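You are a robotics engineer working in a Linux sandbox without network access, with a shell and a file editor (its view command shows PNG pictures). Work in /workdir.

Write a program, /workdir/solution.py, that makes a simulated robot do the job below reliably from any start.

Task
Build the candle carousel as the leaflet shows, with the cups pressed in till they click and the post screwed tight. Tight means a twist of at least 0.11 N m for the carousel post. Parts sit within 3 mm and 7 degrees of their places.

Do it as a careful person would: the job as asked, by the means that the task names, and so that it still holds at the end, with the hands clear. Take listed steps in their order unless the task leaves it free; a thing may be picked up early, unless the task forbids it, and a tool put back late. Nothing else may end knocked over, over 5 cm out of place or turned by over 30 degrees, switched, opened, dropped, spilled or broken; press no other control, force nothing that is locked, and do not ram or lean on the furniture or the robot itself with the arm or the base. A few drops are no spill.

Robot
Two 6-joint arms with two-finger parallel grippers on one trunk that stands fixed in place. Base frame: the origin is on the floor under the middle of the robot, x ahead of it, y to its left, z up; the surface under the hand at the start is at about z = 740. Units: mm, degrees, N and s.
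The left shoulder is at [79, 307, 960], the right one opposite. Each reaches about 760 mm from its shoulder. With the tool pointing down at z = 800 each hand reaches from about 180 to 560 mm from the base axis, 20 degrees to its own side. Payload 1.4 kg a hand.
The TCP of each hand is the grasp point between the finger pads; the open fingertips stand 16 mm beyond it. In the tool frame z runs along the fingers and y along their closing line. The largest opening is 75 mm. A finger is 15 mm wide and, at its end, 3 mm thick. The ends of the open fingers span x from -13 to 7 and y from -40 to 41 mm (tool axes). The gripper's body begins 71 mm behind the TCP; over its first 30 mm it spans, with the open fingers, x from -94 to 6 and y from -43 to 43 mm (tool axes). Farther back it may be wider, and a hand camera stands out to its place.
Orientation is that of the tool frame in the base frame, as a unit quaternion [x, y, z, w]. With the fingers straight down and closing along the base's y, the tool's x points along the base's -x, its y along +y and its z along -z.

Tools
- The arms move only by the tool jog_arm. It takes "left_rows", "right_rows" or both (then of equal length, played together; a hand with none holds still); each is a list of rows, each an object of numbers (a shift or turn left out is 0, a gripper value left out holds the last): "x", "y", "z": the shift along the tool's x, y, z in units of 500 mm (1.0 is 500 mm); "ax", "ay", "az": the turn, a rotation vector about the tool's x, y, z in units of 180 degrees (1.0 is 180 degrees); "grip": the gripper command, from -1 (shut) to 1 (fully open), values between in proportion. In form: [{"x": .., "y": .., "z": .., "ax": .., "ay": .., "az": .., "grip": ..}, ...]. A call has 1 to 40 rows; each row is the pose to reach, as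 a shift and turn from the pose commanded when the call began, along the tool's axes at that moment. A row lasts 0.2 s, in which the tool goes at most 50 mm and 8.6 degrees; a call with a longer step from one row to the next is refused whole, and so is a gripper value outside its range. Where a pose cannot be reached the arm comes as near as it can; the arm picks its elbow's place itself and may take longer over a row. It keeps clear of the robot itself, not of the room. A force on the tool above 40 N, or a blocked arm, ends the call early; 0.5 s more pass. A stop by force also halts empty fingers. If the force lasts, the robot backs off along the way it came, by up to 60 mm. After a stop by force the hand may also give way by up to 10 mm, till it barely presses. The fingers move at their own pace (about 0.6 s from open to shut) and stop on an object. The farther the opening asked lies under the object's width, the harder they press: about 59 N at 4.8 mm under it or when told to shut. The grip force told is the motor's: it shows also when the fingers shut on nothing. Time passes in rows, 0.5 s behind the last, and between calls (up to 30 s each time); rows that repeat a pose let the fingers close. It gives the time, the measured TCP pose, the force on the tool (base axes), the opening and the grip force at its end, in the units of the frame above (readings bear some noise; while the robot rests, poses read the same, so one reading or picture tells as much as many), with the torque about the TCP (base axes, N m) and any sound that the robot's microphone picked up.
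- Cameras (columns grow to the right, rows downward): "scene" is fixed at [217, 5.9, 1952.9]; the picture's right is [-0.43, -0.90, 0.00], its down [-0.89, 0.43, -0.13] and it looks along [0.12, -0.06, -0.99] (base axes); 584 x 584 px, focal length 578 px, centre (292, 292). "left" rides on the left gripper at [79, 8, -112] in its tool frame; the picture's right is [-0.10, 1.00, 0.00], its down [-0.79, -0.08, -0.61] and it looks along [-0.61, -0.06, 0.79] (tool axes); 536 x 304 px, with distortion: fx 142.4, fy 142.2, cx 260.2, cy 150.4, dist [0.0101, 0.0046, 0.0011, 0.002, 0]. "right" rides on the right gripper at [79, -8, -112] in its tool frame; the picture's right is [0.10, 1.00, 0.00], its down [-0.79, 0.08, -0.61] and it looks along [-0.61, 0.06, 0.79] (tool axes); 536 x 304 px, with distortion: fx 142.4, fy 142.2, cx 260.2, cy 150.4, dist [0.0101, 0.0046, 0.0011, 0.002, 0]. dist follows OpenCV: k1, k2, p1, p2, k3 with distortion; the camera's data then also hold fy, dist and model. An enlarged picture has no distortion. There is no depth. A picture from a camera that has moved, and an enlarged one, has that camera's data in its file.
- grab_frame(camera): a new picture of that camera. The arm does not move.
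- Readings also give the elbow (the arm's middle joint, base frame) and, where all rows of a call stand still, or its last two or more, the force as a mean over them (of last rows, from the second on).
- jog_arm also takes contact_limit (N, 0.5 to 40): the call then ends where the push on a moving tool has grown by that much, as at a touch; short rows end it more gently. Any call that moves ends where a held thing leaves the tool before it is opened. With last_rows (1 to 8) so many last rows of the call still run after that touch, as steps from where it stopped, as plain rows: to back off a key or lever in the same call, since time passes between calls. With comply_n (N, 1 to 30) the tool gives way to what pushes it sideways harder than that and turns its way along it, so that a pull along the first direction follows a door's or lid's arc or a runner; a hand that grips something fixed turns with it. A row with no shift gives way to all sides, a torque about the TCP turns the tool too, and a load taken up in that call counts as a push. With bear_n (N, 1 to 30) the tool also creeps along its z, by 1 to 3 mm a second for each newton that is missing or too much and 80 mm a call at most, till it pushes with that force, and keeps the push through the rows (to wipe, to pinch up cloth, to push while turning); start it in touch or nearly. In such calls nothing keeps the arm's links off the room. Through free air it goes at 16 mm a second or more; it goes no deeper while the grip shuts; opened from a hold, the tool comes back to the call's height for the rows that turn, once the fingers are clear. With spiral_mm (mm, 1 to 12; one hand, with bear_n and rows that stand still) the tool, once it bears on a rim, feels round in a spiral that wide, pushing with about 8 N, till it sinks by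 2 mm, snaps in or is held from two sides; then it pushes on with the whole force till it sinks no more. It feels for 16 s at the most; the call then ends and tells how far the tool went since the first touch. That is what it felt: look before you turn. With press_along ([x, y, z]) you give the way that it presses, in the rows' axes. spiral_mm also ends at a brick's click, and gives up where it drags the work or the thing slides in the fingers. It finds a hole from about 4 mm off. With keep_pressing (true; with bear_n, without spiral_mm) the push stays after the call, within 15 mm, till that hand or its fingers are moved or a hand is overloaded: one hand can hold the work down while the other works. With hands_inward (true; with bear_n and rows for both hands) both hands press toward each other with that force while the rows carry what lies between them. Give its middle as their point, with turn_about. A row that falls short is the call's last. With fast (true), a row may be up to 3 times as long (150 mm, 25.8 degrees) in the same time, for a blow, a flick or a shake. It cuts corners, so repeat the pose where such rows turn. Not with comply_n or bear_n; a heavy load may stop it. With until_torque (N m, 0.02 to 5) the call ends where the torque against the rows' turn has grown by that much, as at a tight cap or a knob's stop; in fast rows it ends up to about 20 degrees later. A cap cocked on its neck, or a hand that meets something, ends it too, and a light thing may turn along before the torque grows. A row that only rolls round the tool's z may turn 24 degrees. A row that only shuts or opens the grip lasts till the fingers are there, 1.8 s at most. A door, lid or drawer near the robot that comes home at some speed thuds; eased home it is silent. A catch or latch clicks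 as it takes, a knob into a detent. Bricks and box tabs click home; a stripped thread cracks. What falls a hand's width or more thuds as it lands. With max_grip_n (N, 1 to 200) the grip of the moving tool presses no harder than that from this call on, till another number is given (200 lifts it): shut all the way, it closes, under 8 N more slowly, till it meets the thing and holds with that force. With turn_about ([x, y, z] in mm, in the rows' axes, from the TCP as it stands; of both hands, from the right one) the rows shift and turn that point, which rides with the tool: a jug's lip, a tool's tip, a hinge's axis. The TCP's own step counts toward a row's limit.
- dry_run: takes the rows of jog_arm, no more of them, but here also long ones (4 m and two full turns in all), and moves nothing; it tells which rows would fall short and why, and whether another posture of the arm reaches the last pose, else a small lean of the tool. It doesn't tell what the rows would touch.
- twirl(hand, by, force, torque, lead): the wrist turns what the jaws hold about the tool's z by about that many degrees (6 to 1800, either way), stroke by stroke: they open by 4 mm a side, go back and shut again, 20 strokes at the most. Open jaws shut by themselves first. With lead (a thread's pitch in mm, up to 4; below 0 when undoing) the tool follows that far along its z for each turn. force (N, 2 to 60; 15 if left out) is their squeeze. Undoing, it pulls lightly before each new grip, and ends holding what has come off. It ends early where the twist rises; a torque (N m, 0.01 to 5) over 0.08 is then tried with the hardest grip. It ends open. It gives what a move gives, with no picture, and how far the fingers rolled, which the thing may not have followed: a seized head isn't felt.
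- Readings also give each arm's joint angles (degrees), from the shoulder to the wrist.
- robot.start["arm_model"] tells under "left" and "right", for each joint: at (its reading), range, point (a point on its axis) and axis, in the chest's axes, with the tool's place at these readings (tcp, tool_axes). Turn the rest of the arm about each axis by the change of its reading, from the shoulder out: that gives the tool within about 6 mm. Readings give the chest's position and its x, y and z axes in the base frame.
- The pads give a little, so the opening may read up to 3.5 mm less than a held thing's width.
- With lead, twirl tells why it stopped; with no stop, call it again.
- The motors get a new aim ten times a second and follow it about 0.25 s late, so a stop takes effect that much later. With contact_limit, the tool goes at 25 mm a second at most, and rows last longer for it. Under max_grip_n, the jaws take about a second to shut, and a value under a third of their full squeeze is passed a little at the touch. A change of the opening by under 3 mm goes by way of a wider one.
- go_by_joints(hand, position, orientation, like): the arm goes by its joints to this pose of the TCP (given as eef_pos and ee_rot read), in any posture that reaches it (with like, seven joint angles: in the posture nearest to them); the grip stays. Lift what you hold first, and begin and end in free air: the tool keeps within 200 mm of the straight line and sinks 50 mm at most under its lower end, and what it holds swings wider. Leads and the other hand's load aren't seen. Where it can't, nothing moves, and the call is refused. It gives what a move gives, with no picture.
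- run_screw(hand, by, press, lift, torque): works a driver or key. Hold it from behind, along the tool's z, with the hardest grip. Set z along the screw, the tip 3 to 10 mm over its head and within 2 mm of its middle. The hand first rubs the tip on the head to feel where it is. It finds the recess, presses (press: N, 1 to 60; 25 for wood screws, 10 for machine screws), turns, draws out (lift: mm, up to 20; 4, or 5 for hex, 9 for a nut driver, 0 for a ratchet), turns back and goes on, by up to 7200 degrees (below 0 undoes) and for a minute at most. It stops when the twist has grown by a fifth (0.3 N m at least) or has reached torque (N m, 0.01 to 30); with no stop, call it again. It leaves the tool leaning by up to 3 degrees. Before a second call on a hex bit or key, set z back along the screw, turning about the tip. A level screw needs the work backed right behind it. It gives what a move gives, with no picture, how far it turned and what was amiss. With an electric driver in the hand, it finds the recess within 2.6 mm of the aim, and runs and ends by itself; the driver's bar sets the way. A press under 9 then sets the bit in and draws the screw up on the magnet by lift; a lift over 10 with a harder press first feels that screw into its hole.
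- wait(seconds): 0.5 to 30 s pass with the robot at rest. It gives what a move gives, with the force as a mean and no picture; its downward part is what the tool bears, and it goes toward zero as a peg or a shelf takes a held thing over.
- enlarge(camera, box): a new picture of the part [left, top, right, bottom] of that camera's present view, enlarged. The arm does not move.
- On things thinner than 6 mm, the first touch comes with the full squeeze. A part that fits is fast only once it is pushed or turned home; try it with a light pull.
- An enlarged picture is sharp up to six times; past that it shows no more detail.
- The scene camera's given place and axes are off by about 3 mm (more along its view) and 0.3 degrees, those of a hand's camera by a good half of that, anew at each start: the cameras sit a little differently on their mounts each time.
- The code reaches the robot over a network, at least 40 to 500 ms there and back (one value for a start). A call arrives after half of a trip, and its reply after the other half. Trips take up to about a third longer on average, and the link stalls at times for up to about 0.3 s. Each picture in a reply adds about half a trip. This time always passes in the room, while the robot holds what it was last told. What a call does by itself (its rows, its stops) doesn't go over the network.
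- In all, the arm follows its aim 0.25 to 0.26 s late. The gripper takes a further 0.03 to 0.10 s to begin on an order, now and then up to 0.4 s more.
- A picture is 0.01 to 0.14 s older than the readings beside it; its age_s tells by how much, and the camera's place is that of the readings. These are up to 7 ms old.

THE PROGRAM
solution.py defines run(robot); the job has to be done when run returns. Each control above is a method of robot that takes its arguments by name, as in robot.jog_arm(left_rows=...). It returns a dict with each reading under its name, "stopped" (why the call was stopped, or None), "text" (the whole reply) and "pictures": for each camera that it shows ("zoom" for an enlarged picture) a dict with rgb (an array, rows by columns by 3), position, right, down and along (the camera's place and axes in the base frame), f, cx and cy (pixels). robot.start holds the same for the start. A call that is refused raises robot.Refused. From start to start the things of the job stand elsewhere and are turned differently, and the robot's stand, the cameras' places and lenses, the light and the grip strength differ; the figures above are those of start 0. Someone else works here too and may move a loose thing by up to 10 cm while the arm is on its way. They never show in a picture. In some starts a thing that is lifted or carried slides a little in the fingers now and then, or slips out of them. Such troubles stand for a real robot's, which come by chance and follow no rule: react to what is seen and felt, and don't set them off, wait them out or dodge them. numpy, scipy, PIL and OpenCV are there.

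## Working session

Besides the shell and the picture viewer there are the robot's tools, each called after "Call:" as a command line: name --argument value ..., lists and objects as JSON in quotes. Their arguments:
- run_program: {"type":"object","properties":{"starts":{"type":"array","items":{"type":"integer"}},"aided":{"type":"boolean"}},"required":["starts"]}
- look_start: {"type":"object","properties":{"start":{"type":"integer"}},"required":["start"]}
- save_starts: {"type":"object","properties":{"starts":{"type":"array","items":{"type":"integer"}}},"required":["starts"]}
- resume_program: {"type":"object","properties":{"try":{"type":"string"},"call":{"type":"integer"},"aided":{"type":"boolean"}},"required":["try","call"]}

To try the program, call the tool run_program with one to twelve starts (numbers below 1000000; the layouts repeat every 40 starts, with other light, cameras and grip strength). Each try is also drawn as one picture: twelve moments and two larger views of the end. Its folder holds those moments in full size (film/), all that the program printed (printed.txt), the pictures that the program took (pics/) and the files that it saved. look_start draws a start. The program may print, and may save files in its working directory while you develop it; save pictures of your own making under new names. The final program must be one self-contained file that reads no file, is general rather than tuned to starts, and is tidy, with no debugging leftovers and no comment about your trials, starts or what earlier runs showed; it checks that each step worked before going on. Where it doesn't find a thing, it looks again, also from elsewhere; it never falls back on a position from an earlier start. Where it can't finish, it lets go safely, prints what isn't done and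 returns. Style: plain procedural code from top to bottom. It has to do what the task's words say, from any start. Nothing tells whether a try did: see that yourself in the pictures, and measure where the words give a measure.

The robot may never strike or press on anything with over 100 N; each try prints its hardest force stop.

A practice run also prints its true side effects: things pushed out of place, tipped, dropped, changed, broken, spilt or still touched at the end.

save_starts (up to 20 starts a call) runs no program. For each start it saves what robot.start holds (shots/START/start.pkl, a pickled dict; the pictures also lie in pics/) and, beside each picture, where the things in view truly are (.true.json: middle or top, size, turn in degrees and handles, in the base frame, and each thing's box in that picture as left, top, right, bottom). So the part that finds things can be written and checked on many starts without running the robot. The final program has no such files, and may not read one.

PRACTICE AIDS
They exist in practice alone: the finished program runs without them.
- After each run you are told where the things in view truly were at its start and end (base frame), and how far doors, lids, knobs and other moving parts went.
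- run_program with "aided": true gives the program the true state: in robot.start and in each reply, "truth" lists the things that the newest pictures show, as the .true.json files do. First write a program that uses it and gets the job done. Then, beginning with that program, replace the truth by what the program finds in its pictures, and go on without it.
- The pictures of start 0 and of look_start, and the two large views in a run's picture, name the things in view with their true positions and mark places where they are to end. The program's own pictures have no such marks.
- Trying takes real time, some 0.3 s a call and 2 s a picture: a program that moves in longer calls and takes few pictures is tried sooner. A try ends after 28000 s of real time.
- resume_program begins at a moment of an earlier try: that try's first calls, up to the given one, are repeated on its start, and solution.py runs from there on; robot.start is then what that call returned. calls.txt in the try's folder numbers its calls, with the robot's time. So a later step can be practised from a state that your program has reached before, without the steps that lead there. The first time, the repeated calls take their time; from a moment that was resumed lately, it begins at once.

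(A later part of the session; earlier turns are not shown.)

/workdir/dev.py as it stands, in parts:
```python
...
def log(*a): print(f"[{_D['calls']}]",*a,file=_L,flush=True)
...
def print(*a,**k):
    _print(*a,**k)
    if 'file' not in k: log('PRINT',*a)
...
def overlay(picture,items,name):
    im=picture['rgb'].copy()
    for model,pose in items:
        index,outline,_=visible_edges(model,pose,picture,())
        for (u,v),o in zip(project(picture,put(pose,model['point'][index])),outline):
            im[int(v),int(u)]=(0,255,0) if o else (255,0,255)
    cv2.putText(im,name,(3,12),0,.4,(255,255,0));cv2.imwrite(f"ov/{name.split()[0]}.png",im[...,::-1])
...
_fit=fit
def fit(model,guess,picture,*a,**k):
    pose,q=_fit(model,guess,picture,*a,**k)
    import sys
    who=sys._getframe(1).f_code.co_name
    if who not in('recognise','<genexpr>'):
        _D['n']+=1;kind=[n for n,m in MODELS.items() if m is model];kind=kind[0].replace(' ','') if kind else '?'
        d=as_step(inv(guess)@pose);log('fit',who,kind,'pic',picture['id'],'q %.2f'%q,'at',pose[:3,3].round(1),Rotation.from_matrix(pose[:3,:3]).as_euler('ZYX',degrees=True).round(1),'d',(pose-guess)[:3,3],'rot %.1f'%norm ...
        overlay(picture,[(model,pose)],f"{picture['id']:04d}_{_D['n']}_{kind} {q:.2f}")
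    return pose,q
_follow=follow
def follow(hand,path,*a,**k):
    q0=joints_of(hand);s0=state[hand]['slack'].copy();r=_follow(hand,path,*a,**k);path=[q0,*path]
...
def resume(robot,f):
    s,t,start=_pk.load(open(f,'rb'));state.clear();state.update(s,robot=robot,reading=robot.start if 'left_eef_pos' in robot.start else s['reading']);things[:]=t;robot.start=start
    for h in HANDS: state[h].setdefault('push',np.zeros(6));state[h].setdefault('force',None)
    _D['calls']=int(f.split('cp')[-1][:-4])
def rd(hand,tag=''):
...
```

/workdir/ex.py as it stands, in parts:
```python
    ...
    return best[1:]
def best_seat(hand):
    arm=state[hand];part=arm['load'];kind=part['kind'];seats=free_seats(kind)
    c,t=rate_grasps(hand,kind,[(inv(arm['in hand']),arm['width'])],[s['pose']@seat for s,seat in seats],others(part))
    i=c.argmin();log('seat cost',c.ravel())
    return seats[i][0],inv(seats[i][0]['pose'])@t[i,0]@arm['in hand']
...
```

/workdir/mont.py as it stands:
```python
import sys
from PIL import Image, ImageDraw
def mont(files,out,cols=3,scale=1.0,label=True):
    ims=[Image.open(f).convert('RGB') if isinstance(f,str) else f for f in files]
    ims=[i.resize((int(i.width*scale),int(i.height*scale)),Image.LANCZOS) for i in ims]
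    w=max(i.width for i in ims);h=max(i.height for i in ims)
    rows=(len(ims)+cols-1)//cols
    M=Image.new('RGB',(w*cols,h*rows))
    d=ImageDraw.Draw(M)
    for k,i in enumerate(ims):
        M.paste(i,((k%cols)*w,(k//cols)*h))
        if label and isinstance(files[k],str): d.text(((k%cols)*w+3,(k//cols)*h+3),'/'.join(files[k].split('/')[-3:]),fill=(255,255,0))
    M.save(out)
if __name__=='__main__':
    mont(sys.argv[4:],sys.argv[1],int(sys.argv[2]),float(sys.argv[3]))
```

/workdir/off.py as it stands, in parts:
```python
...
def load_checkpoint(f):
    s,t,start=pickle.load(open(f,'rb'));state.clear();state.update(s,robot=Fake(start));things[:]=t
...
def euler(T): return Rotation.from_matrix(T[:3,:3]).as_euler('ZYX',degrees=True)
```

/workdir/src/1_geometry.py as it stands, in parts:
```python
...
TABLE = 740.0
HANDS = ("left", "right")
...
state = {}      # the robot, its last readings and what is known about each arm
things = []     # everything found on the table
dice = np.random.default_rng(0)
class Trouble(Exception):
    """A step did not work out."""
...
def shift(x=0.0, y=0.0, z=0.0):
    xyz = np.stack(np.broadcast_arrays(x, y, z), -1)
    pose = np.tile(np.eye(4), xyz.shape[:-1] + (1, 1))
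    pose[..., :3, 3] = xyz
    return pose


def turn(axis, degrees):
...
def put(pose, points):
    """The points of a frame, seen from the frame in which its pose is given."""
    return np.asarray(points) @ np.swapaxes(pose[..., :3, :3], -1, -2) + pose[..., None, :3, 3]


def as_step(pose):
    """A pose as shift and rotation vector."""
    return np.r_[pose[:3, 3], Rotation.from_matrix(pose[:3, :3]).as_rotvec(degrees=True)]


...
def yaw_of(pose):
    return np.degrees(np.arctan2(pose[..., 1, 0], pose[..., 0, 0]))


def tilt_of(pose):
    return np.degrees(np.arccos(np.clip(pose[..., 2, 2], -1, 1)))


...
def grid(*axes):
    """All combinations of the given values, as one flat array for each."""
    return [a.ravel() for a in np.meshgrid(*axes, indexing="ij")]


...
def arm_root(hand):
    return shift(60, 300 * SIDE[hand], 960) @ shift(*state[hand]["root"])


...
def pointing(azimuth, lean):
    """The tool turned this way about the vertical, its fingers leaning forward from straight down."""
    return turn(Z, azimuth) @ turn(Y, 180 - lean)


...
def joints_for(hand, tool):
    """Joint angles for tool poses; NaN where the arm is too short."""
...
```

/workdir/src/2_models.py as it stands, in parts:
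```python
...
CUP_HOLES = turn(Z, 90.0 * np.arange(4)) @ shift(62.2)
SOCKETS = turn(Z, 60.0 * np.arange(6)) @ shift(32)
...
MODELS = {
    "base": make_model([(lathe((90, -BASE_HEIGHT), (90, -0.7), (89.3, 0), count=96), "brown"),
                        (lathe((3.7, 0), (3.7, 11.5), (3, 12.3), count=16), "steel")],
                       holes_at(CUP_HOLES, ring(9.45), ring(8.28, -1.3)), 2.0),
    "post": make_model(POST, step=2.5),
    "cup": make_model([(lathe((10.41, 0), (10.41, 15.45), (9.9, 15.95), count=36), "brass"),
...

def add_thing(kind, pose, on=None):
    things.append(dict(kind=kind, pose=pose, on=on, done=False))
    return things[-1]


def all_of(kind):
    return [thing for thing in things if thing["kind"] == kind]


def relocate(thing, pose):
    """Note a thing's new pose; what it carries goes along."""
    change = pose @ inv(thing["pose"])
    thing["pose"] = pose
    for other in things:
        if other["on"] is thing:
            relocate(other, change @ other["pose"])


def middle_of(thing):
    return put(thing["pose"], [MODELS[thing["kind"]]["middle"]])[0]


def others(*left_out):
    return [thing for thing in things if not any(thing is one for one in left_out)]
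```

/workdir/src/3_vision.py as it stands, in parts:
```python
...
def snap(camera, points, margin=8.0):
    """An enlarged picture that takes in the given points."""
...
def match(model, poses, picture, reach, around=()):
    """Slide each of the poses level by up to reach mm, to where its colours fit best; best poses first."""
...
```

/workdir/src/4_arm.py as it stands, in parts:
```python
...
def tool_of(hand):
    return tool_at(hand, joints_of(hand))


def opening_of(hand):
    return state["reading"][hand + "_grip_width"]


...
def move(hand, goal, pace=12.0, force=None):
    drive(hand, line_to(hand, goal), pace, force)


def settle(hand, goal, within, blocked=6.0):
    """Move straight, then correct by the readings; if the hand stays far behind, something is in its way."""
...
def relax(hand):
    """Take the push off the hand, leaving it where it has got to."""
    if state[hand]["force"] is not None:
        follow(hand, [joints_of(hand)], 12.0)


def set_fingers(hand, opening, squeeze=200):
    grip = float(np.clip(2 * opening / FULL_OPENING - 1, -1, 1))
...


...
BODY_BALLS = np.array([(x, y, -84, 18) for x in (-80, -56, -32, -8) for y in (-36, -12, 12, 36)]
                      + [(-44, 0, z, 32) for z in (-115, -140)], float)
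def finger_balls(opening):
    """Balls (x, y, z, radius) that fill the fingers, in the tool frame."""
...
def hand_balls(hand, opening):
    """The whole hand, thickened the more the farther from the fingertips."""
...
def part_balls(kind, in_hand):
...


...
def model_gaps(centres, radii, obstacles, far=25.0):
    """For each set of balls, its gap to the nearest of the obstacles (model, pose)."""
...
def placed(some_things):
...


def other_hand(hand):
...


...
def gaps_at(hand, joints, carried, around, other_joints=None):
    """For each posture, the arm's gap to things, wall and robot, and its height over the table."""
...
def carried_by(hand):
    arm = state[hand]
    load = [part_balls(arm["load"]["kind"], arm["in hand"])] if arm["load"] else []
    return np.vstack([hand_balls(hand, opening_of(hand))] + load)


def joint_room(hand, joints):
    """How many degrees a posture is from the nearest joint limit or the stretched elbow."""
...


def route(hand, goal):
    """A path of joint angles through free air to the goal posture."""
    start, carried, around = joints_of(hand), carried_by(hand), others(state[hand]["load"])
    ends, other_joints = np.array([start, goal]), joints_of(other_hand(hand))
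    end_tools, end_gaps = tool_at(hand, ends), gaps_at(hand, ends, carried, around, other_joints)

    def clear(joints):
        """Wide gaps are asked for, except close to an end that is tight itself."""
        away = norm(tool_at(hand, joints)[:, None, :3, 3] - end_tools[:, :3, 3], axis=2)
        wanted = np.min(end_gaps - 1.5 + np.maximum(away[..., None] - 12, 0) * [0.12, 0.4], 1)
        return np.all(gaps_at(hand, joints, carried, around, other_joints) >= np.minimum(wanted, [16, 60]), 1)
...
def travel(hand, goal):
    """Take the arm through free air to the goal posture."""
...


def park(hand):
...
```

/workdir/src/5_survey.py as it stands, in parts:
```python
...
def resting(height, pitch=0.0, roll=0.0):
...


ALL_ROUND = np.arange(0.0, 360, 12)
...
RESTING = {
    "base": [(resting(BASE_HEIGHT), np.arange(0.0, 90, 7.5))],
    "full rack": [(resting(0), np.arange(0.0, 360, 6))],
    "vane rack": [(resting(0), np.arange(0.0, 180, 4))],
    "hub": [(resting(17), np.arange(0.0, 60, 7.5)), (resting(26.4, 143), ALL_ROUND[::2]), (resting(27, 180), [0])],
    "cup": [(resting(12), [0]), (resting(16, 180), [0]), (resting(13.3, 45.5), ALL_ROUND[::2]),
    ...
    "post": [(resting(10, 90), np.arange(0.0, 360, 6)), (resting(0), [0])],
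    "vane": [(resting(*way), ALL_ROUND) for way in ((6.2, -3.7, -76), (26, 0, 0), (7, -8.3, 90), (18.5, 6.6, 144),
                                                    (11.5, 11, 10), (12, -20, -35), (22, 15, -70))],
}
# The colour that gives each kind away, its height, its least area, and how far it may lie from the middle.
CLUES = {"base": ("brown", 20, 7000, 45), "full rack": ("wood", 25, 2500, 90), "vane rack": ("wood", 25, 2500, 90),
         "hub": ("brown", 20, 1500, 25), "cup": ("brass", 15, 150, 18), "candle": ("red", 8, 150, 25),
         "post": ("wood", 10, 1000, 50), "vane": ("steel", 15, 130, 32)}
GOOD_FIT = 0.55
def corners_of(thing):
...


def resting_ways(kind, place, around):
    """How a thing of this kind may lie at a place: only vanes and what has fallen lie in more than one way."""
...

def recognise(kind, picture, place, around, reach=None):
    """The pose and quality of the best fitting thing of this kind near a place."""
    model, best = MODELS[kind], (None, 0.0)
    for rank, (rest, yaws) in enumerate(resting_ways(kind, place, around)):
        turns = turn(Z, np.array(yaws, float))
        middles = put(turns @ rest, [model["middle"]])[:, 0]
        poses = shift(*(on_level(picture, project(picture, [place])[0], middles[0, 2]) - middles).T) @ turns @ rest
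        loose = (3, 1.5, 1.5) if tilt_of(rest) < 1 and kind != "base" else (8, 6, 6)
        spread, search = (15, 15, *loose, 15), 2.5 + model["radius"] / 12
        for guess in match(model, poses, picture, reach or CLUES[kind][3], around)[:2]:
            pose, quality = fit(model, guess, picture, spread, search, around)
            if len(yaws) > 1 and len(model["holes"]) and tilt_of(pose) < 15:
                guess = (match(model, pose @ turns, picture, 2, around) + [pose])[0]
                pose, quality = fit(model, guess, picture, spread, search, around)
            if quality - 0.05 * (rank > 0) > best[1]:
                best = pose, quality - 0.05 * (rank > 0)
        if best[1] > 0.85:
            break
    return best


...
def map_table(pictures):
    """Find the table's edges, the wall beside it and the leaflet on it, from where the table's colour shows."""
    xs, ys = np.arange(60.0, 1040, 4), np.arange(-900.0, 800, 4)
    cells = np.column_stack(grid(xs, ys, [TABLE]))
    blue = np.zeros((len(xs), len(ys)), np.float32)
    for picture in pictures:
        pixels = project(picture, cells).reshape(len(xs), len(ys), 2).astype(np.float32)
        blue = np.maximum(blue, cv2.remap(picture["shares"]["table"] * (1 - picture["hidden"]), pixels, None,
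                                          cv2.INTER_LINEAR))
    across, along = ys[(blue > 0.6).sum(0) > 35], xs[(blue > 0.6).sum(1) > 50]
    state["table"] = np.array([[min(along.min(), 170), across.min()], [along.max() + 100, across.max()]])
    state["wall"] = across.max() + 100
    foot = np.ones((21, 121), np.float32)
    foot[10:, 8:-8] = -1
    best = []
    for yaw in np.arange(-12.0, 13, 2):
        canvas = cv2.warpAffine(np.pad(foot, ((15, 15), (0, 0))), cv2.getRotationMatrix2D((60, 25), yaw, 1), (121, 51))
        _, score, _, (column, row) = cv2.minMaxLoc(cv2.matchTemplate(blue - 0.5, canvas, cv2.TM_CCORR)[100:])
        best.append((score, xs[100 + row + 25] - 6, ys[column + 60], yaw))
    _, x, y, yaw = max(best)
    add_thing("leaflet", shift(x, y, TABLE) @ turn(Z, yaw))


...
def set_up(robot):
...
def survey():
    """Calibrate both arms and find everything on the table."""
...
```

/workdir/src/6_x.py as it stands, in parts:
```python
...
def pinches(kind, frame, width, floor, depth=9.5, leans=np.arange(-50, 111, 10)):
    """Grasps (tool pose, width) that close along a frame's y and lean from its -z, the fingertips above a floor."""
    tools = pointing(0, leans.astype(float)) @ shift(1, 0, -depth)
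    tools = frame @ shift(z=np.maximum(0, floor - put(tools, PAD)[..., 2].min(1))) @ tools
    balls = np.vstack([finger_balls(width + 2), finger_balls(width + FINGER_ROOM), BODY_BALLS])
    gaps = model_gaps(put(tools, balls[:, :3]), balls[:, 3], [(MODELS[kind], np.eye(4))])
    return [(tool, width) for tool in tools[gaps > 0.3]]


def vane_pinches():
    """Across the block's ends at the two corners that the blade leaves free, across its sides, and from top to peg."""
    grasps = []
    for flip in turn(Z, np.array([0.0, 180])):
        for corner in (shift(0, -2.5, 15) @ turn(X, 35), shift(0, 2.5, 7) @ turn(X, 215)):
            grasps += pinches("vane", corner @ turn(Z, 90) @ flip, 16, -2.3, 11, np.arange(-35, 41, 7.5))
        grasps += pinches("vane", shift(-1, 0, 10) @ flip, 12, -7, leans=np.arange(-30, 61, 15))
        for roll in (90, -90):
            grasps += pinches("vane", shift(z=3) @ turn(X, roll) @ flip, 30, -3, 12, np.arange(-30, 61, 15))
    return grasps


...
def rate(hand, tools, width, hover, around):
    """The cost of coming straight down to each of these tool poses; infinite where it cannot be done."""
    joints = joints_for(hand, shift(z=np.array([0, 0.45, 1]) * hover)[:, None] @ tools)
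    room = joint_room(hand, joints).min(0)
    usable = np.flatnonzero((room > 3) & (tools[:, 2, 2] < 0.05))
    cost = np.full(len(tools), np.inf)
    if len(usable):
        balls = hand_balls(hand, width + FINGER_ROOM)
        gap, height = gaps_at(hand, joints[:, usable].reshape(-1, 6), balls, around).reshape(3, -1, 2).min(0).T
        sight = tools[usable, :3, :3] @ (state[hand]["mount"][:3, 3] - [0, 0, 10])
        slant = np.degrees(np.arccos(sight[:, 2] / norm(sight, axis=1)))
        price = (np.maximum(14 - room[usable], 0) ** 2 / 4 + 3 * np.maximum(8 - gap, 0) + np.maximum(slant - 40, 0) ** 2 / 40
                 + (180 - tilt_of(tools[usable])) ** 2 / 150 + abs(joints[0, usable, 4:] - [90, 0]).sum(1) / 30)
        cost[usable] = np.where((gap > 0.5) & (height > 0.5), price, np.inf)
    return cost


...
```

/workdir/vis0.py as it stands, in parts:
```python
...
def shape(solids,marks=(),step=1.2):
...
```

```bash
cd /workdir && mkdir -p old && cp -r src old/src_ctx4 && rm src/6_x.py && python - <<'EOF'
import re
p='src/2_models.py';s=open(p).read()
s=s.replace('''def add_thing(kind, pose, on=None):
    things.append(dict(kind=kind, pose=pose, on=on, done=False))''','''def add_thing(kind, pose, on=None):
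    things.append(dict(kind=kind, pose=pose, on=on, done=False, failures=0))''')
s=s.replace('''def relocate(thing, pose):
    """Note a thing's new pose; what it carries goes along."""
    change = pose @ inv(thing["pose"])
    thing["pose"] = pose
    for other in things:
        if other["on"] is thing:
            relocate(other, change @ other["pose"])
''','''def with_riders(thing):
    """A thing and all that it carries."""
    return [thing] + [rider for other in things if other["on"] is thing for rider in with_riders(other)]


def relocate(thing, pose):
    change = pose @ inv(thing["pose"])
    for rider in with_riders(thing):
        rider["pose"] = change @ rider["pose"]
''')
s=s.replace('''def others(*left_out):
    return [thing for thing in things if not any(thing is one for one in left_out)]''','''def others(*left_out):
    return [thing for thing in things if not any(thing is one for one in left_out)]


def apart_from(thing):
    return others(*with_riders(thing)) if thing else things''')
open(p,'w').write(s)
p='src/4_arm.py';s=open(p).read()
s=s.replace('''    load = [part_balls(arm["load"]["kind"], arm["in hand"])] if arm["load"] else []
    return np.vstack([hand_balls(hand, opening_of(hand))] + load)''','''    load = [part_balls(rider["kind"], arm["in hand"] @ inv(arm["load"]["pose"]) @ rider["pose"])
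            for rider in (with_riders(arm["load"]) if arm["load"] else [])]
    return np.vstack([hand_balls(hand, opening_of(hand))] + load)''')
s=s.replace('others(state[hand]["load"])','apart_from(state[hand]["load"])')
open(p,'w').write(s)
p='src/5_survey.py';s=open(p).read()
s=s.replace('others(state[hand]["load"])','apart_from(state[hand]["load"])')
s=s.replace('''    "vane": [(resting(*way), ALL_ROUND) for way in ((6.2, -3.7, -76), (26, 0, 0), (7, -8.3, 90), (18.5, 6.6, 144),
                                                    (11.5, 11, 10), (12, -20, -35), (22, 15, -70))],''','''    "vane": [(resting(*way), ALL_ROUND) for way in ((6.2, -4.2, -76.9), (7, -8.3, 90), (18.5, 6.7, 144.5), (26, 0, 0),
                                                    (11.5, 11, 10), (12, -20, -35), (22, 15, -70), (8, -90, 0))],''')
s=s.replace('''    "vane rack": [(resting(0), np.arange(0.0, 180, 4))],''','''    "candle rack": [(resting(0), np.arange(0.0, 360, 6))],
    "vane rack": [(resting(0), np.arange(0.0, 180, 4))],''')
s=s.replace('''CLUES = {"base": ("brown", 20, 7000, 45), "full rack": ("wood", 25, 2500, 90), "vane rack": ("wood", 25, 2500, 90),
         "hub": ("brown", 20, 1500, 25), "cup": ("brass", 15, 150, 18), "candle": ("red", 8, 150, 25),
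         "post": ("wood", 10, 1000, 50), "vane": ("steel", 15, 130, 32)}''','''CLUES = {"base": ("brown", 20, 7000, 45), "hub": ("brown", 20, 1500, 25), "cup": ("brass", 15, 150, 18),
         "candle": ("red", 8, 150, 25), "post": ("wood", 10, 1000, 50), "vane": ("steel", 15, 130, 32),
         **dict.fromkeys(("full rack", "candle rack", "vane rack"), ("wood", 25, 2500, 90))}''')
s=s.replace('''def recognise(kind, picture, place, around, reach=None):
    """The pose and quality of the best fitting thing of this kind near a place."""
    model, best = MODELS[kind], (None, 0.0)
    for rank, (rest, yaws) in enumerate(resting_ways(kind, place, around)):''','''def recognise(kind, picture, place, around, reach=None, ways=None):
    """The pose and quality of the best fitting thing of this kind near a place."""
    model, best = MODELS[kind], (None, 0.0)
    for rank, (rest, yaws) in enumerate(ways or resting_ways(kind, place, around)):''')
s=s.replace('''                guess = (match(model, pose @ turns, picture, 2, around) + [pose])[0]''','''                guess = (match(model, pose @ turn(Z, yaw_of(rest) - yaw_of(pose)) @ turns, picture, 2, around) + [pose])[0]''')
s=s.replace('''    state["table"] = np.array([[min(along.min(), 170), across.min()], [along.max() + 100, across.max()]])''','''    state["table"] = np.array([[min(along.min(), 170), across.min()], [along.max() + 100, across.max()]])
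    state["table seen"] = np.array([[along.min(), across.min()], [along.max(), across.max()]])''')
open(p,'w').write(s)
EOF
cat > src/6_plan.py <<'EOF'


# ---------------------------------------------------------------- choosing grasps

PAD = np.array([(-6, 0, 16), (4.7, 0, 16), (6.3, 0, 14), (6.3, 0, -12), (-29, 0, -12), (-8, 0, 14)])
FINGER_ROOM = 12.0      # how much wider than the part the fingers open
REGRASP = 25.0          # the cost of putting a part down to take it another way


def pinches(kind, frame, width, floor, depth=9.5, leans=np.arange(-50, 111, 10)):
    """Grasps (tool pose, width) that close along a frame's y and lean from its -z, the fingertips above a floor."""
    tools = pointing(0, leans.astype(float)) @ shift(1, 0, -depth)
    tools = frame @ shift(z=np.maximum(0, floor - put(tools, PAD)[..., 2].min(1))) @ tools
    balls = np.vstack([finger_balls(width + 2), finger_balls(width + FINGER_ROOM), BODY_BALLS])
    gaps = model_gaps(put(tools, balls[:, :3]), balls[:, 3], [(MODELS[kind], np.eye(4))])
    return [(tool, width) for tool in tools[gaps > 0.3]]


def rod_pinches(kind, height, width):
    """From the top end, and across the rod so shallowly that it can be taken lying."""
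    grasps = pinches(kind, shift(z=height), width, -20)
    for pitch, leans in ((90, np.arange(0, 61, 15)), (-90, np.arange(-60, 1, 15))):
        grasps += pinches(kind, shift(z=height) @ turn(Y, pitch), width, 1.8 - width / 2, leans=leans)
    return grasps


def vane_pinches():
    """Across the block's ends at the two corners that the blade leaves free, across its sides, and from top to peg."""
    grasps = []
    for flip in turn(Z, np.array([0.0, 180])):
        for corner in (shift(0, -2.5, 15) @ turn(X, 35), shift(0, 2.5, 7) @ turn(X, 215)):
            grasps += pinches("vane", corner @ turn(Z, 90) @ flip, 16, -2.3, 11, np.arange(-35, 41, 7.5))
        grasps += pinches("vane", shift(-1, 0, 10) @ flip, 12, -7, leans=np.arange(-30, 61, 15))
        for roll in (90, -90):
            grasps += pinches("vane", shift(z=3) @ turn(X, roll) @ flip, 30, -3, 12, np.arange(-30, 61, 15))
    return grasps


GRASPS = {
    "base": pinches("base", shift(z=8), 7.4, -5.5, leans=np.arange(-30, 51, 10)),
    "post": rod_pinches("post", 146, 20),
    "cup": pinches("cup", shift(z=8), 20.8, -6.5) + pinches("cup", shift(z=-10) @ turn(X, 180), 15.8, -3.5, 12),
    "candle": rod_pinches("candle", 48, 12.5),
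    "hub": pinches("hub", shift(z=15), 22, -12) + pinches("hub", shift(z=22), 22, -6.5, leans=np.arange(-20, 41, 10)),
    "vane": vane_pinches(),
}
# How high above its goal the hand waits and looks.
HOVER = {"base": 40, "post": 62, "cup": 35, "candle": 45, "hub": 55, "vane": 35}
# The parts in the leaflet's order: how many, what they go on, their seats there, how deep they go in, how hard.
PARTS = {
    "post": dict(count=1, support="base", seats=[shift(z=4.5)], depth=8, push=3),
    "cup": dict(count=4, support="base", seats=CUP_HOLES @ shift(z=6), depth=6, push=14),
    "candle": dict(count=4, support="cup", seats=[shift(z=2)], depth=14, push=4),
    "hub": dict(count=1, support="base", seats=[shift(z=179)], depth=32, push=2),
    "vane": dict(count=6, support="hub", seats=SOCKETS, depth=12, push=4),
}


def rate(hand, tools, width, hover, around):
    """The cost of coming straight down to each of these tool poses; infinite where it cannot be done."""
    cost = np.full(len(tools), np.inf)
    balls = hand_balls(hand, width + FINGER_ROOM)
    downward = np.flatnonzero(tools[:, 2, 2] < 0.05)
    for some in np.array_split(downward, 1 + len(downward) // 1000):
        joints = joints_for(hand, shift(z=np.array([0, 0.45, 1]) * hover)[:, None] @ tools[some])
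        room = joint_room(hand, joints).min(0)
        some, joints, room = some[room > 3], joints[:, room > 3], room[room > 3]
        if len(some):
            gap, height = gaps_at(hand, joints.reshape(-1, 6), balls, around).reshape(3, -1, 2).min(0).T
            sight = tools[some, :3, :3] @ (state[hand]["mount"][:3, 3] - [0, 0, 10])
            slant = np.degrees(np.arccos(sight[:, 2] / norm(sight, axis=1)))
            price = (np.maximum(14 - room, 0) ** 2 / 4 + 3 * np.maximum(8 - gap, 0) + np.maximum(slant - 40, 0) ** 2 / 40
                     + (180 - tilt_of(tools[some])) ** 2 / 150 + abs(joints[0, :, 4:] - [90, 0]).sum(1) / 30)
            cost[some] = np.where((gap > 0.5) & (height > 0.5), price, np.inf)
    return cost


def rate_grasps(hand, kind, grasps, poses, around):
    """For each pose of a part and each grasp, the least cost and its tool pose; round parts may be taken from any side."""
    frames, widths = map(np.array, zip(*grasps))
    spins = turn(Z, np.arange(0.0, 1 if kind == "vane" else 360, 15))
    tools = (np.array(poses)[:, None] @ spins)[:, None] @ frames[:, None]
    cost = np.empty(tools.shape[:3])
    for width in set(widths):
        alike = tools[:, widths == width]
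        cost[:, widths == width] = rate(hand, alike.reshape(-1, 4, 4), width, HOVER[kind], around).reshape(alike.shape[:3])
    return cost.min(2), np.take_along_axis(tools, cost.argmin(2)[..., None, None, None], 2)[:, :, 0]


def done_of(kind):
    return [thing for thing in all_of(kind) if thing["done"]]


def free_seats(kind):
    """The supports and seats that wait for a part of this kind; vanes go in clockwise, to leave room for the hand."""
    def taken(pose):
        return any(norm((thing["pose"] - pose)[:3, 3]) < 12 for thing in done_of(kind))

    seats = [(support, seat) for support in done_of(PARTS[kind]["support"]) for seat in PARTS[kind]["seats"]
             if not taken(support["pose"] @ seat)]
    next_ones = [(hub, seat) for hub, seat in seats if kind == "vane" and taken(hub["pose"] @ turn(Z, 60) @ seat)]
    return next_ones or seats


def rate_seats(hand, part, grasps):
    seats = [support["pose"] @ seat for support, seat in free_seats(part["kind"])]
    return rate_grasps(hand, part["kind"], grasps, seats, others(part))


def rate_finishes(part):
    """For each hand and grasp, the least cost of seating the part, and the turn of the hub that this takes."""
    turns = np.arange(-180.0, 180, 15) if part["kind"] == "vane" else np.zeros(1)
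    support = all_of(PARTS[part["kind"]]["support"])[0]
    pose, costs = support["pose"], []
    for degrees in turns:
        relocate(support, pose @ turn(Z, degrees))
        costs.append([rate_seats(hand, part, GRASPS[part["kind"]])[0].min(0) for hand in HANDS])
    relocate(support, pose)
    costs = np.array(costs) + np.where(turns == 0, 0, 8 + abs(turns) / 30)[:, None, None]
    return costs.min(0), turns[costs.argmin(0)]


def free_spots(thing, radius):
    """Places on the table with this much room all round, once the thing is away."""
    spots = np.column_stack(grid(np.arange(220.0, 600, 20), np.arange(-500.0, 501, 20), [TABLE + 10]))
    low, high = state["table seen"]
    spots = spots[np.all((spots[:, :2] > low + radius) & (spots[:, :2] < high - radius), 1)]
    return spots[model_gaps(spots[:, None], np.zeros(1), placed(apart_from(thing)), radius) >= radius]


def stretch(hand, points, easy):
    """A rough cost of working at each of these points; up to the easy distance from the shoulder it is nothing."""
    distance = norm((points - arm_root(hand)[:3, 3])[..., :2], axis=-1)
    return (np.maximum(distance - easy, 0) ** 2 + np.maximum(300 - distance, 0) ** 2) / 400


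def table_poses(part):
    """Poses in which a part could be put down: its steady ways of lying, at free spots handy for one arm or both."""
    kind = part["kind"]
    spots, chosen = free_spots(part, MODELS[kind]["radius"] + 30), []
    left, right = (stretch(hand, spots, 330) for hand in HANDS)
    for cost in [left, right, left + right] * 2 if len(spots) else []:
        crowded = sum(norm(spots - spot, axis=1) < 100 for spot in chosen)
        chosen.append(spots[np.argmin(cost + 1000 * crowded + norm(spots - middle_of(part), axis=1) / 100)])
    poses = []
    for rest, yaws in RESTING[kind][:{"vane": 3, "cup": 2}.get(kind, 1)]:
        for pose in turn(Z, np.arange(0.0, 360, 20 if tilt_of(rest) % 180 else 360)) @ rest:
            middle = put(pose, [MODELS[kind]["middle"]])[0]
            poses += [shift(*(spot - middle)[:2]) @ pose for spot in chosen]
    return poses


def rate_detours(part, finishes):
    """The cost of going on from each grasp by way of the table, the table poses, and the cost from each of these."""
    poses = table_poses(part)
    reach = np.array([rate_grasps(hand, part["kind"], GRASPS[part["kind"]], poses, others(part))[0] for hand in HANDS])
    detours = finishes
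    for _ in range(3):
        onward = (reach + np.minimum(finishes, detours)[:, None]).min((0, 2))
        detours = REGRASP + (reach + onward[:, None]).min(1)
    return detours, poses, onward


def plan_pick(part):
    """The hand, grasp and width to take a part with, and how far to turn the hub before that."""
    grasps = GRASPS[part["kind"]]
    picks, tools = map(np.array, zip(*(rate_grasps(hand, part["kind"], grasps, [part["pose"]], others(part))
                                       for hand in HANDS)))
    picks = picks[:, 0] + dice.uniform(0, 6 * part["failures"], picks[:, 0].shape)
    finishes, turns = rate_finishes(part)
    onward = finishes
    if np.min(picks + finishes) > picks.min() + REGRASP + 15:
        onward = np.minimum(finishes, rate_detours(part, finishes)[0])
    if not np.isfinite(picks + onward).any():
        raise Trouble(f"no way was found to take the {part['kind']} to its place")
    side, k = np.unravel_index(np.argmin(picks + onward), picks.shape)
    degrees = turns[side, k] if onward[side, k] == finishes[side, k] else 0
    return HANDS[side], inv(part["pose"]) @ tools[side, 0, k], grasps[k][1], degrees


def plan_stroke(thing, degrees):
    """The hand and the row of grasps round a thing's axis that turn it by this much, or as far as is comfortable."""
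    kind = thing["kind"]
    spins = turn(Z, np.arange(0.0, 360, 5) * np.sign(degrees))
    options = [(hand, grasp, width) for hand in HANDS for grasp, width in GRASPS[kind] if tilt_of(grasp) > 125]
    costs = np.array([rate(hand, thing["pose"] @ spins @ grasp, width, HOVER[kind], others(thing))
                      for hand, grasp, width in options])
    choices = []
    for steps in range(min(3, round(abs(degrees) / 5)), round(abs(degrees) / 5) + 1):
        worst = np.max([np.roll(costs, -k, 1) for k in range(steps + 1)], 0)
        choices.append((worst.min() + 12 * abs(degrees) / 5 / steps, steps, *np.unravel_index(worst.argmin(), worst.shape)))
    cost, steps, option, first = min(choices)
    if not np.isfinite(cost):
        raise Trouble(f"the {kind} cannot be turned where it stands")
    hand, grasp, width = options[option]
    return hand, np.roll(spins, -first, 0)[:steps + 1] @ grasp, width


def plan_carry(base):
    """Hand, grasp, width and goal for taking the carousel to where the arms work better; None if it stands well."""
    spots = np.vstack([base["pose"][:3, 3], free_spots(base, 110)])
    costs = []
    for kind in PARTS:
        costs += [np.min([stretch(hand, spots, 390) + stretch(hand, middle_of(part), 500) for hand in HANDS], 0)
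                  for part in all_of(kind) if not part["done"]]
    costs = np.mean(costs, 0) + norm((spots - spots[0])[:, :2], axis=1) / 100
    kind = "post" if done_of("post") else "base"
    for k in np.argsort(costs)[:10]:
        if costs[k] < costs[0] - 5:
            goal = shift(*(spots[k] - spots[0])[:2]) @ base["pose"]
            around = others(*done_of("post"))
            rated = [rate_grasps(hand, kind, GRASPS[kind], [base["pose"]], around) for hand in HANDS]
            ends = [rate_grasps(hand, kind, GRASPS[kind], [goal], apart_from(base)) for hand in HANDS]
            total = np.array([start[0][0] + end[0][0] for start, end in zip(rated, ends)])
            if total.min() < 80:
                side, g = np.unravel_index(total.argmin(), total.shape)
                grasp = inv(base["pose"]) @ rated[side][1][0, g]
                return HANDS[side], grasp, GRASPS[kind][g][1], ends[side][1][0, g] @ inv(grasp)
    return None
EOF
cat > src/7_hands.py <<'EOF'


# ---------------------------------------------------------------- watching the work

def measure(thing, picture, reach=5.0):
    """Correct a thing's pose by a picture; tells whether it shows where it is expected."""
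    pose = thing["pose"]
    level = thing["kind"] != "vane" and tilt_of(pose) < 10
    prior = shift(*pose[:3, 3]) @ turn(Z, yaw_of(pose)) if level else pose
    spread = (4, 4, 1, 0.15, 0.15, 2) if level else (4, 4, 1, 1.5, 1.5, 2)
    pose, quality = fit(MODELS[thing["kind"]], prior, picture, spread, reach, others(thing))
    if quality > GOOD_FIT:
        relocate(thing, pose)
    return quality > GOOD_FIT


def sight(hand, thing, reach=5.0):
    if not measure(thing, snap(hand, corners_of(thing), reach + 3), reach):
        raise Trouble(f"the {thing['kind']} is not where it was seen")


def load_pose(hand):
    return tool_of(hand) @ state[hand]["in hand"]


def holds(hand, width):
    return width - 4.5 < opening_of(hand) < width + 2


def sight_load(hand):
    """Find how the part sits between the fingers; it may have slid along them or turned about their closing line."""
    arm = state[hand]
    part = arm["load"]
    relocate(part, load_pose(hand))
    picture = snap(hand, corners_of(part), 12)
    pads = picture["tool"] @ shift(z=10)
    results = []
    for x, z, pitch in zip(*grid((0, -5, 5), (0, -5, 5), (0, -10, 10))):
        guess = pads @ shift(x, 0, z) @ turn(Y, pitch) @ shift(z=-10) @ arm["in hand"]
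        pose, quality = fit(MODELS[part["kind"]], guess, picture, (2, 0.6, 2, 1, 3, 1.5), 3, with_riders(part)[1:], pads)
        results.append((quality - 0.03 * bool(results), pose))
    quality, pose = max(results, key=lambda result: result[0])
    if quality < GOOD_FIT or not holds(hand, arm["width"]):
        raise Trouble(f"the {part['kind']} does not show between the fingers")
    arm["in hand"] = inv(picture["tool"]) @ pose
    relocate(part, pose)


# ---------------------------------------------------------------- taking and placing

def approach(hand, part, grasp, width, hover):
    """Bring the open fingers round a part, correcting by the camera on the way down."""
    park(other_hand(hand))
    set_fingers(hand, width + FINGER_ROOM)
    travel(hand, joints_for(hand, shift(z=hover) @ part["pose"] @ grasp))
    sight(hand, part, 8)
    settle(hand, shift(z=hover - 4) @ part["pose"] @ grasp, 3, 25)
    settle(hand, shift(z=14) @ part["pose"] @ grasp, 3)
    sight(hand, part)
    settle(hand, part["pose"] @ grasp, 1.0)


def rise(hand, height):
    move(hand, shift(z=height) @ tool_of(hand))


def clasp(hand, part, width):
    set_fingers(hand, 0)
    if not holds(hand, width):
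        set_fingers(hand, width + FINGER_ROOM)
        raise Trouble(f"the fingers missed the {part['kind']}")


def pick(hand, part, grasp, width, hover):
    approach(hand, part, grasp, width, hover)
    clasp(hand, part, width)
    part["on"] = None
    state[hand].update({"load": part, "in hand": inv(grasp), "width": width, "hover": hover})
    rise(hand, hover)
    sight_load(hand)


def let_go(hand):
    arm = state[hand]
    relax(hand)
    arm["load"] = None
    set_fingers(hand, arm["width"] + FINGER_ROOM)
    rise(hand, arm["hover"])


def set_down(hand, goal):
    """Put the part in the hand on the table."""
    arm = state[hand]
    part = arm["load"]
    travel(hand, joints_for(hand, shift(z=arm["hover"]) @ goal @ inv(arm["in hand"])))
    sight_load(hand)
    settle(hand, shift(z=8) @ goal @ inv(arm["in hand"]), 2.0, 12)
    move(hand, goal @ inv(arm["in hand"]), 3.0, 1.0)
    relocate(part, shift(*(load_pose(hand) - goal)[:2, 3]) @ goal)
    let_go(hand)


def line_up(hand, support, seat, height, within):
    """Hold the part this high above its seat, correcting by what the camera shows of its support."""
    arm = state[hand]
    for _ in range(4):
        sight(hand, support)
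        goal = support["pose"] @ shift(z=height) @ seat
        error = as_step(inv(goal) @ load_pose(hand))
        if norm(error[:2]) < within and abs(error[2]) < 3 and norm(error[3:]) < 2:
            return
        move(hand, goal @ inv(arm["in hand"]))


def height_over(hand, goal):
    """How far the part in the hand stays above a goal; the arm bends a little under its push."""
    return load_pose(hand)[2, 3] - goal[2, 3] + 0.2 * (state[hand]["force"] or 0.0)


def hover_over(hand, support, seat):
    arm = state[hand]
    travel(hand, joints_for(hand, shift(z=arm["hover"]) @ support["pose"] @ seat @ inv(arm["in hand"])))
    sight_load(hand)
    line_up(hand, support, seat, arm["hover"] - 4, 2.5)


def run(robot):
    set_up(robot)
    print(survey())
    all_of("base")[0]["done"] = True
EOF
python - <<'EOF'
import re
s=open('/workdir/dev.py').read()
s=s.replace("""    if who not in('recognise','<genexpr>'):""","""    if who not in('recognise','<genexpr>','sight_load'):""")
s=s.replace("""_follow=follow
""","""_sight_load=sight_load
def sight_load(hand):
    a=state[hand];old=a['in hand'];global fit
    f=fit;best=[]
    def g(m,gu,p,*x,**k):
        r=_fit(m,gu,p,*x,**k);best.append((r[1]-.03*bool(best),r[0],p,m));return r
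    fit=g
    try: _sight_load(hand)
    finally:
        fit=f
        if best:
            q,pose,p,m=max(best,key=lambda b:b[0]);_D['n']+=1
            log('load',a['load']['kind'],'pic',p['id'],'q %.2f first %.2f'%(q,best[0][0]),'change',as_step(shift(z=-10)@a['in hand']@inv(old)@shift(z=10)),'w',opening_of(hand));overlay(p,[(m,pose)],f"{p['id']:04d}_{_D['n']}_load {q:.2f}")
_follow=follow
""")
s=s.replace("""    _D['calls']=int(f""","""    for t in things: t.setdefault('failures',0)
    state.setdefault('table seen',np.array([[200.,state['table'][0,1]],[state['table'][1,0]-100,state['table'][1,1]]]))
    _D['calls']=int(f""")
open('/workdir/dev.py','w').write(s)
s=open('/workdir/ex.py').read()
s=s[s.index('def best_seat'):]
s=s.replace("""    c,t=rate_grasps(hand,kind,[(inv(arm['in hand']),arm['width'])],[s['pose']@seat for s,seat in seats],others(part))""","""    c,t=rate_seats(hand,part,[(inv(arm['in hand']),arm['width'])])""")
open('/workdir/ex.py','w').write(s)
EOF
cat > /tmp/p1.py <<'EOF'
exec(open('/workdir/off.py').read())
for k,g in GRASPS.items(): print(k,len(g))
load_checkpoint('/workdir/runs/027_start8/cp331.pkl')
for t in things: t.setdefault('failures',0); print(t['kind'],t['pose'][:3,3],euler(t['pose']),t['done'],t['on'] and t['on']['kind'])
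print(state['table'])
state['table seen']=np.array([[200.,state['table'][0,1]],[state['table'][1,0]-100,state['table'][1,1]]])
base=all_of('base')[0];post=all_of('post')[0];post.update(done=True,on=base)
cup=min(all_of('cup'),key=lambda c:norm(c['pose'][:2,3]-[488,40]));cup.update(done=True,on=base)
t=time.time();r=plan_carry(base);print(r and (r[0],r[2],r[3][:3,3],yaw_of(r[3])),time.time()-t)
for kind in ('cup','candle','hub'):
  for p in all_of(kind):
    if not p['done']:
        t=time.time()
        try: h,g,w,d=plan_pick(p);print(kind,h,tilt_of(g),w,d,time.time()-t)
        except Trouble as e: print(kind,e)
hub=all_of('hub')[0];hub.update(done=True,on=base,pose=base['pose']@shift(z=179))
for p in all_of('vane'):
    t=time.time()
    try: h,g,w,d=plan_pick(p);print('vane',h,tilt_of(g),tilt_of(p['pose']@g),w,d,time.time()-t)
    except Trouble as e: print(e)
t=time.time();h,g,w=plan_stroke(hub,60);print(h,len(g),tilt_of(g[0]),g[0][:3,3],time.time()-t)
t=time.time();h,g,w=plan_stroke(post,-200);print(h,len(g),tilt_of(g[0]),time.time()-t)
EOF
python /tmp/p1.py
```

```text
base 9
post 27
cup 29
candle 27
hub 23
vane 85
base [445.3   -4.38 761.07] [46.19 -0.08 -0.18] True None
leaflet [622.  24. 740.] [0. 0. 0.] False None
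candle rack [478.72 242.77 737.86] [-92.89   0.1   -0.15] False None
vane rack [ 422.5 -338.   740. ] [87.2  0.   0. ] False None
hub [ 260.69 -203.48  758.39] [103.09   0.87   2.04] False None
cup [383.56 279.22 752.7 ] [-0.93  0.17  0.13] False None
cup [488.49  40.81 766.38] [30.98  0.07  0.03] False None
cup [568.5  259.61 751.21] [-1.52  0.67  0.74] False None
cup [422.23 480.51 751.92] [-0.21  0.22  0.24] False None
vane [ 264.13 -114.68  745.24] [ 66.68  -3.61 -75.61] False None
vane [ 549.96 -313.33  745.6 ] [-127.     -4.31  -75.64] False None
vane [ 514.53 -421.05  746.49] [ -3.66  -3.59 -75.39] False None
vane [ 530.65 -134.59  745.07] [-42.69  -4.07 -75.78] False None
vane [ 324.89 -388.71  743.87] [-64.5   -3.69 -75.82] False None
vane [ 459.71 -190.43  757.03] [-160.49   -1.45  -35.18] False None
post [445.3   -4.38 761.07] [46.19 -0.08 -0.18] True base
candle [483.28 332.65 746.01] [-92.89   0.1   -0.15] False candle rack
candle [481.26 292.7  745.95] [-92.89   0.1   -0.15] False candle rack
candle [479.24 252.75 745.88] [-92.89   0.1   -0.15] False candle rack
candle [477.23 212.8  745.81] [-92.89   0.1   -0.15] False candle rack
[[ 156. -644.]
 [ 952.  620.]]
('right', 20, array([320.  ,  60.  , 761.07]), np.float64(76.1854681122578)) 0.14211273193359375
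cup left 180.0 20.8 0.0 0.47423863410949707
cup left 180.0 20.8 0.0 0.423173189163208
cup left 180.0 20.8 0.0 0.41538405418395996
candle left 180.0 12.5 0.0 0.16594696044921875
candle left 180.0 12.5 0.0 0.17687058448791504
candle left 180.0 12.5 0.0 0.19005155563354492
candle left 180.0 12.5 0.0 0.18509936332702637
hub right 140.0 22 0.0 0.14162588119506836
no way was found to take the vane to its place
no way was found to take the vane to its place
vane right 125.00000000000001 159.31461430024913 16 15.0 3.9519002437591553
no way was found to take the vane to its place
vane right 105.0 176.2187707921886 16 0 3.919069290161133
vane right 157.5 167.2411417529501 16 0.0 1.6696867942810059
left 13 150.0 [ 2.37  5.09 22.73] 0.1308891773223877Traceback (most recent call last):
  File "/tmp/p1.py", line 22, in <module>
    t=time.time();h,g,w=plan_stroke(post,-200);print(h,len(g),tilt_of(g[0]),time.time()-t)
                        ~~~~~~~~~~~^^^^^^^^^^^
  File "/workdir/src/6_plan.py", line 194, in plan_stroke
    raise Trouble(f"the {kind} cannot be turned where it stands")
Trouble: the post cannot be turned where it stands
```

```bash
cd /workdir && python - <<'EOF'
p='src/6_plan.py';s=open(p).read()
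s=s.replace('''def plan_pick(part):
    """The hand, grasp and width to take a part with, and how far to turn the hub before that."""
    grasps = GRASPS[part["kind"]]
    picks, tools = map(np.array, zip(*(rate_grasps(hand, part["kind"], grasps, [part["pose"]], others(part))
                                       for hand in HANDS)))''','''def grounded(part):
    """A part's pose, with the small error in height taken out if it lies on the table."""
    gap = corners_of(part)[:, 2].min() - TABLE
    return shift(z=-gap if gap < 4 else 0) @ part["pose"]


def plan_pick(part):
    """The hand, grasp and width to take a part with, and how far to turn the hub before that."""
    grasps, pose = GRASPS[part["kind"]], grounded(part)
    picks, tools = map(np.array, zip(*(rate_grasps(hand, part["kind"], grasps, [pose], others(part)) for hand in HANDS)))''')
s=s.replace('''    return HANDS[side], inv(part["pose"]) @ tools[side, 0, k], grasps[k][1], degrees''','''    log('plan', part["kind"], HANDS[side], k, 'pick %.0f onward %.0f finish %.0f best pick %.0f best finish %.0f' % (picks[side, k], onward[side, k], finishes[side, k], picks.min(), finishes.min()), 'turn', degrees, 'tilts', round(180 - tilt_of(tools[side, 0, k])), round(180 - tilt_of(grasps[k][0])))  # DEV
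    return HANDS[side], inv(pose) @ tools[side, 0, k], grasps[k][1], degrees''')
open(p,'w').write(s)
EOF
echo 'def log(*a): print(*a)' >> off.py
cat > /tmp/p2.py <<'EOF'
exec(open('/workdir/off.py').read())
load_checkpoint('/workdir/runs/027_start8/cp331.pkl')
for t in things: t.setdefault('failures',0)
state['table seen']=np.array([[200.,state['table'][0,1]],[state['table'][1,0]-100,state['table'][1,1]]])
base=all_of('base')[0];post=all_of('post')[0];post.update(done=True,on=base)
hub=all_of('hub')[0];hub.update(done=True,on=base,pose=base['pose']@shift(z=179))
for i,(g,w) in enumerate(GRASPS['vane']):
    if w==16: print(i,w,g[:3,3],'z',g[:3,2],'x',g[:3,0])
for xy in ((445,-4),(320,60),(340,-20)):
  relocate(base,shift(*xy,760));print(xy)
  for p in all_of('vane'):
    t=time.time()
    try: h,g,w,d=plan_pick(p)
    except Trouble as e: print(e)
EOF
python /tmp/p2.py
```

```text
0 16 [ 0.   -6.17 29.82] z [-0. -0. -1.] x [-0. -1.  0.]
1 16 [ 0.   -7.48 29.42] z [-0.    0.13 -0.99] x [-0.   -0.99 -0.13]
2 16 [ 0.   -8.67 28.73] z [-0.    0.26 -0.97] x [-0.   -0.97 -0.26]
3 16 [ 0.   -9.73 27.78] z [-0.    0.38 -0.92] x [-0.   -0.92 -0.38]
4 16 [ -0.   -10.65  26.58] z [-0.    0.5  -0.87] x [-0.   -0.87 -0.5 ]
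5 16 [ -0.   -11.68  25.53] z [ 0.    0.61 -0.79] x [-0.   -0.79 -0.61]
6 16 [ -0.   -13.06  25.03] z [ 0.    0.71 -0.71] x [-0.   -0.71 -0.71]
7 16 [ -0.   -14.23  24.33] z [ 0.    0.79 -0.61] x [-0.   -0.61 -0.79]
8 16 [ -0.   -15.19  23.44] z [ 0.    0.87 -0.5 ] x [-0.   -0.5  -0.87]
9 16 [ -0.   -15.9   22.36] z [ 0.    0.92 -0.38] x [-0.   -0.38 -0.92]
10 16 [ -0.   -16.36  21.14] z [ 0.    0.97 -0.26] x [-0.   -0.26 -0.97]
11 16 [ 0.    6.17 -7.82] z [-0.  0.  1.] x [-0.  1.  0.]
12 16 [ 0.    7.48 -7.42] z [-0.   -0.13  0.99] x [-0.    0.99  0.13]
13 16 [ 0.    8.67 -6.73] z [-0.   -0.26  0.97] x [-0.    0.97  0.26]
14 16 [ 0.    9.73 -5.78] z [-0.   -0.38  0.92] x [-0.    0.92  0.38]
15 16 [-0.   10.65 -4.58] z [-0.   -0.5   0.87] x [-0.    0.87  0.5 ]
16 16 [-0.   11.68 -3.53] z [ 0.   -0.61  0.79] x [-0.    0.79  0.61]
17 16 [-0.   13.06 -3.03] z [ 0.   -0.71  0.71] x [-0.    0.71  0.71]
18 16 [-0.   14.23 -2.33] z [ 0.   -0.79  0.61] x [-0.    0.61  0.79]
19 16 [-0.   15.19 -1.44] z [ 0.   -0.87  0.5 ] x [-0.    0.5   0.87]
20 16 [-0.   15.9  -0.36] z [ 0.   -0.92  0.38] x [-0.    0.38  0.92]
21 16 [-0.   16.36  0.86] z [ 0.   -0.97  0.26] x [-0.    0.26  0.97]
42 16 [ -0.   -15.17  23.52] z [ 0.    0.94 -0.34] x [0.   0.34 0.94]
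43 16 [ -0.   -14.34  24.61] z [ 0.    0.89 -0.46] x [0.   0.46 0.89]
44 16 [ -0.   -13.29  25.49] z [ 0.    0.82 -0.57] x [0.   0.57 0.82]
45 16 [ -0.   -12.04  26.17] z [ 0.    0.74 -0.68] x [0.   0.68 0.74]
46 16 [  0.   -10.59  26.62] z [ 0.    0.64 -0.77] x [0.   0.77 0.64]
47 16 [ 0.   -9.26 27.23] z [-0.    0.54 -0.84] x [0.   0.84 0.54]
48 16 [ 0.   -8.32 28.35] z [-0.    0.42 -0.91] x [0.   0.91 0.42]
49 16 [ 0.   -7.25 29.22] z [-0.    0.3  -0.95] x [0.   0.95 0.3 ]
50 16 [ 0.   -6.09 29.81] z [-0.    0.17 -0.98] x [0.   0.98 0.17]
51 16 [ 0.   -4.84 30.11] z [-0.    0.04 -1.  ] x [0.   1.   0.04]
52 16 [ 0.   -3.52 30.13] z [-0.   -0.09 -1.  ] x [ 0.    1.   -0.09]
53 16 [-0.   15.17 -1.52] z [ 0.   -0.94  0.34] x [ 0.   -0.34 -0.94]
54 16 [-0.   14.34 -2.61] z [ 0.   -0.89  0.46] x [ 0.   -0.46 -0.89]
55 16 [-0.   13.29 -3.49] z [ 0.   -0.82  0.57] x [ 0.   -0.57 -0.82]
56 16 [-0.   12.04 -4.17] z [ 0.   -0.74  0.68] x [ 0.   -0.68 -0.74]
57 16 [ 0.   10.59 -4.62] z [ 0.   -0.64  0.77] x [ 0.   -0.77 -0.64]
58 16 [ 0.    9.26 -5.23] z [-0.   -0.54  0.84] x [ 0.   -0.84 -0.54]
59 16 [ 0.    8.32 -6.35] z [-0.   -0.42  0.91] x [ 0.   -0.91 -0.42]
60 16 [ 0.    7.25 -7.22] z [-0.   -0.3   0.95] x [ 0.   -0.95 -0.3 ]
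61 16 [ 0.    6.09 -7.81] z [-0.   -0.17  0.98] x [ 0.   -0.98 -0.17]
62 16 [ 0.    4.84 -8.11] z [-0.   -0.04  1.  ] x [ 0.   -1.   -0.04]
63 16 [ 0.    3.52 -8.13] z [-0.    0.09  1.  ] x [ 0.   -1.    0.09]
(445, -4)
no way was found to take the vane to its place
no way was found to take the vane to its place
plan vane right 44 pick 11 onward 39 finish 39 best pick 3 best finish 25 turn 0.0 tilts 21 55
no way was found to take the vane to its place
plan vane right 10 pick 1 onward 80 finish 166 best pick 1 best finish 25 turn 0 tilts 4 75
plan vane right 48 pick 20 onward 25 finish 25 best pick 18 best finish 25 turn 0.0 tilts 10 25
(320, 60)
no way was found to take the vane to its place
no way was found to take the vane to its place
plan vane right 44 pick 11 onward 48 finish 48 best pick 3 best finish 20 turn 15.0 tilts 21 55
no way was found to take the vane to its place
plan vane right 10 pick 1 onward 77 finish 167 best pick 1 best finish 20 turn 0 tilts 4 75
plan vane right 2 pick 22 onward 21 finish 21 best pick 18 best finish 20 turn 0.0 tilts 20 15
(340, -20)
no way was found to take the vane to its place
no way was found to take the vane to its place
plan vane right 44 pick 11 onward 38 finish 38 best pick 3 best finish 20 turn 0.0 tilts 21 55
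no way was found to take the vane to its place
plan vane right 10 pick 1 onward 80 finish 167 best pick 1 best finish 20 turn 0 tilts 4 75
plan vane right 2 pick 22 onward 20 finish 20 best pick 18 best finish 20 turn 0.0 tilts 20 15
```

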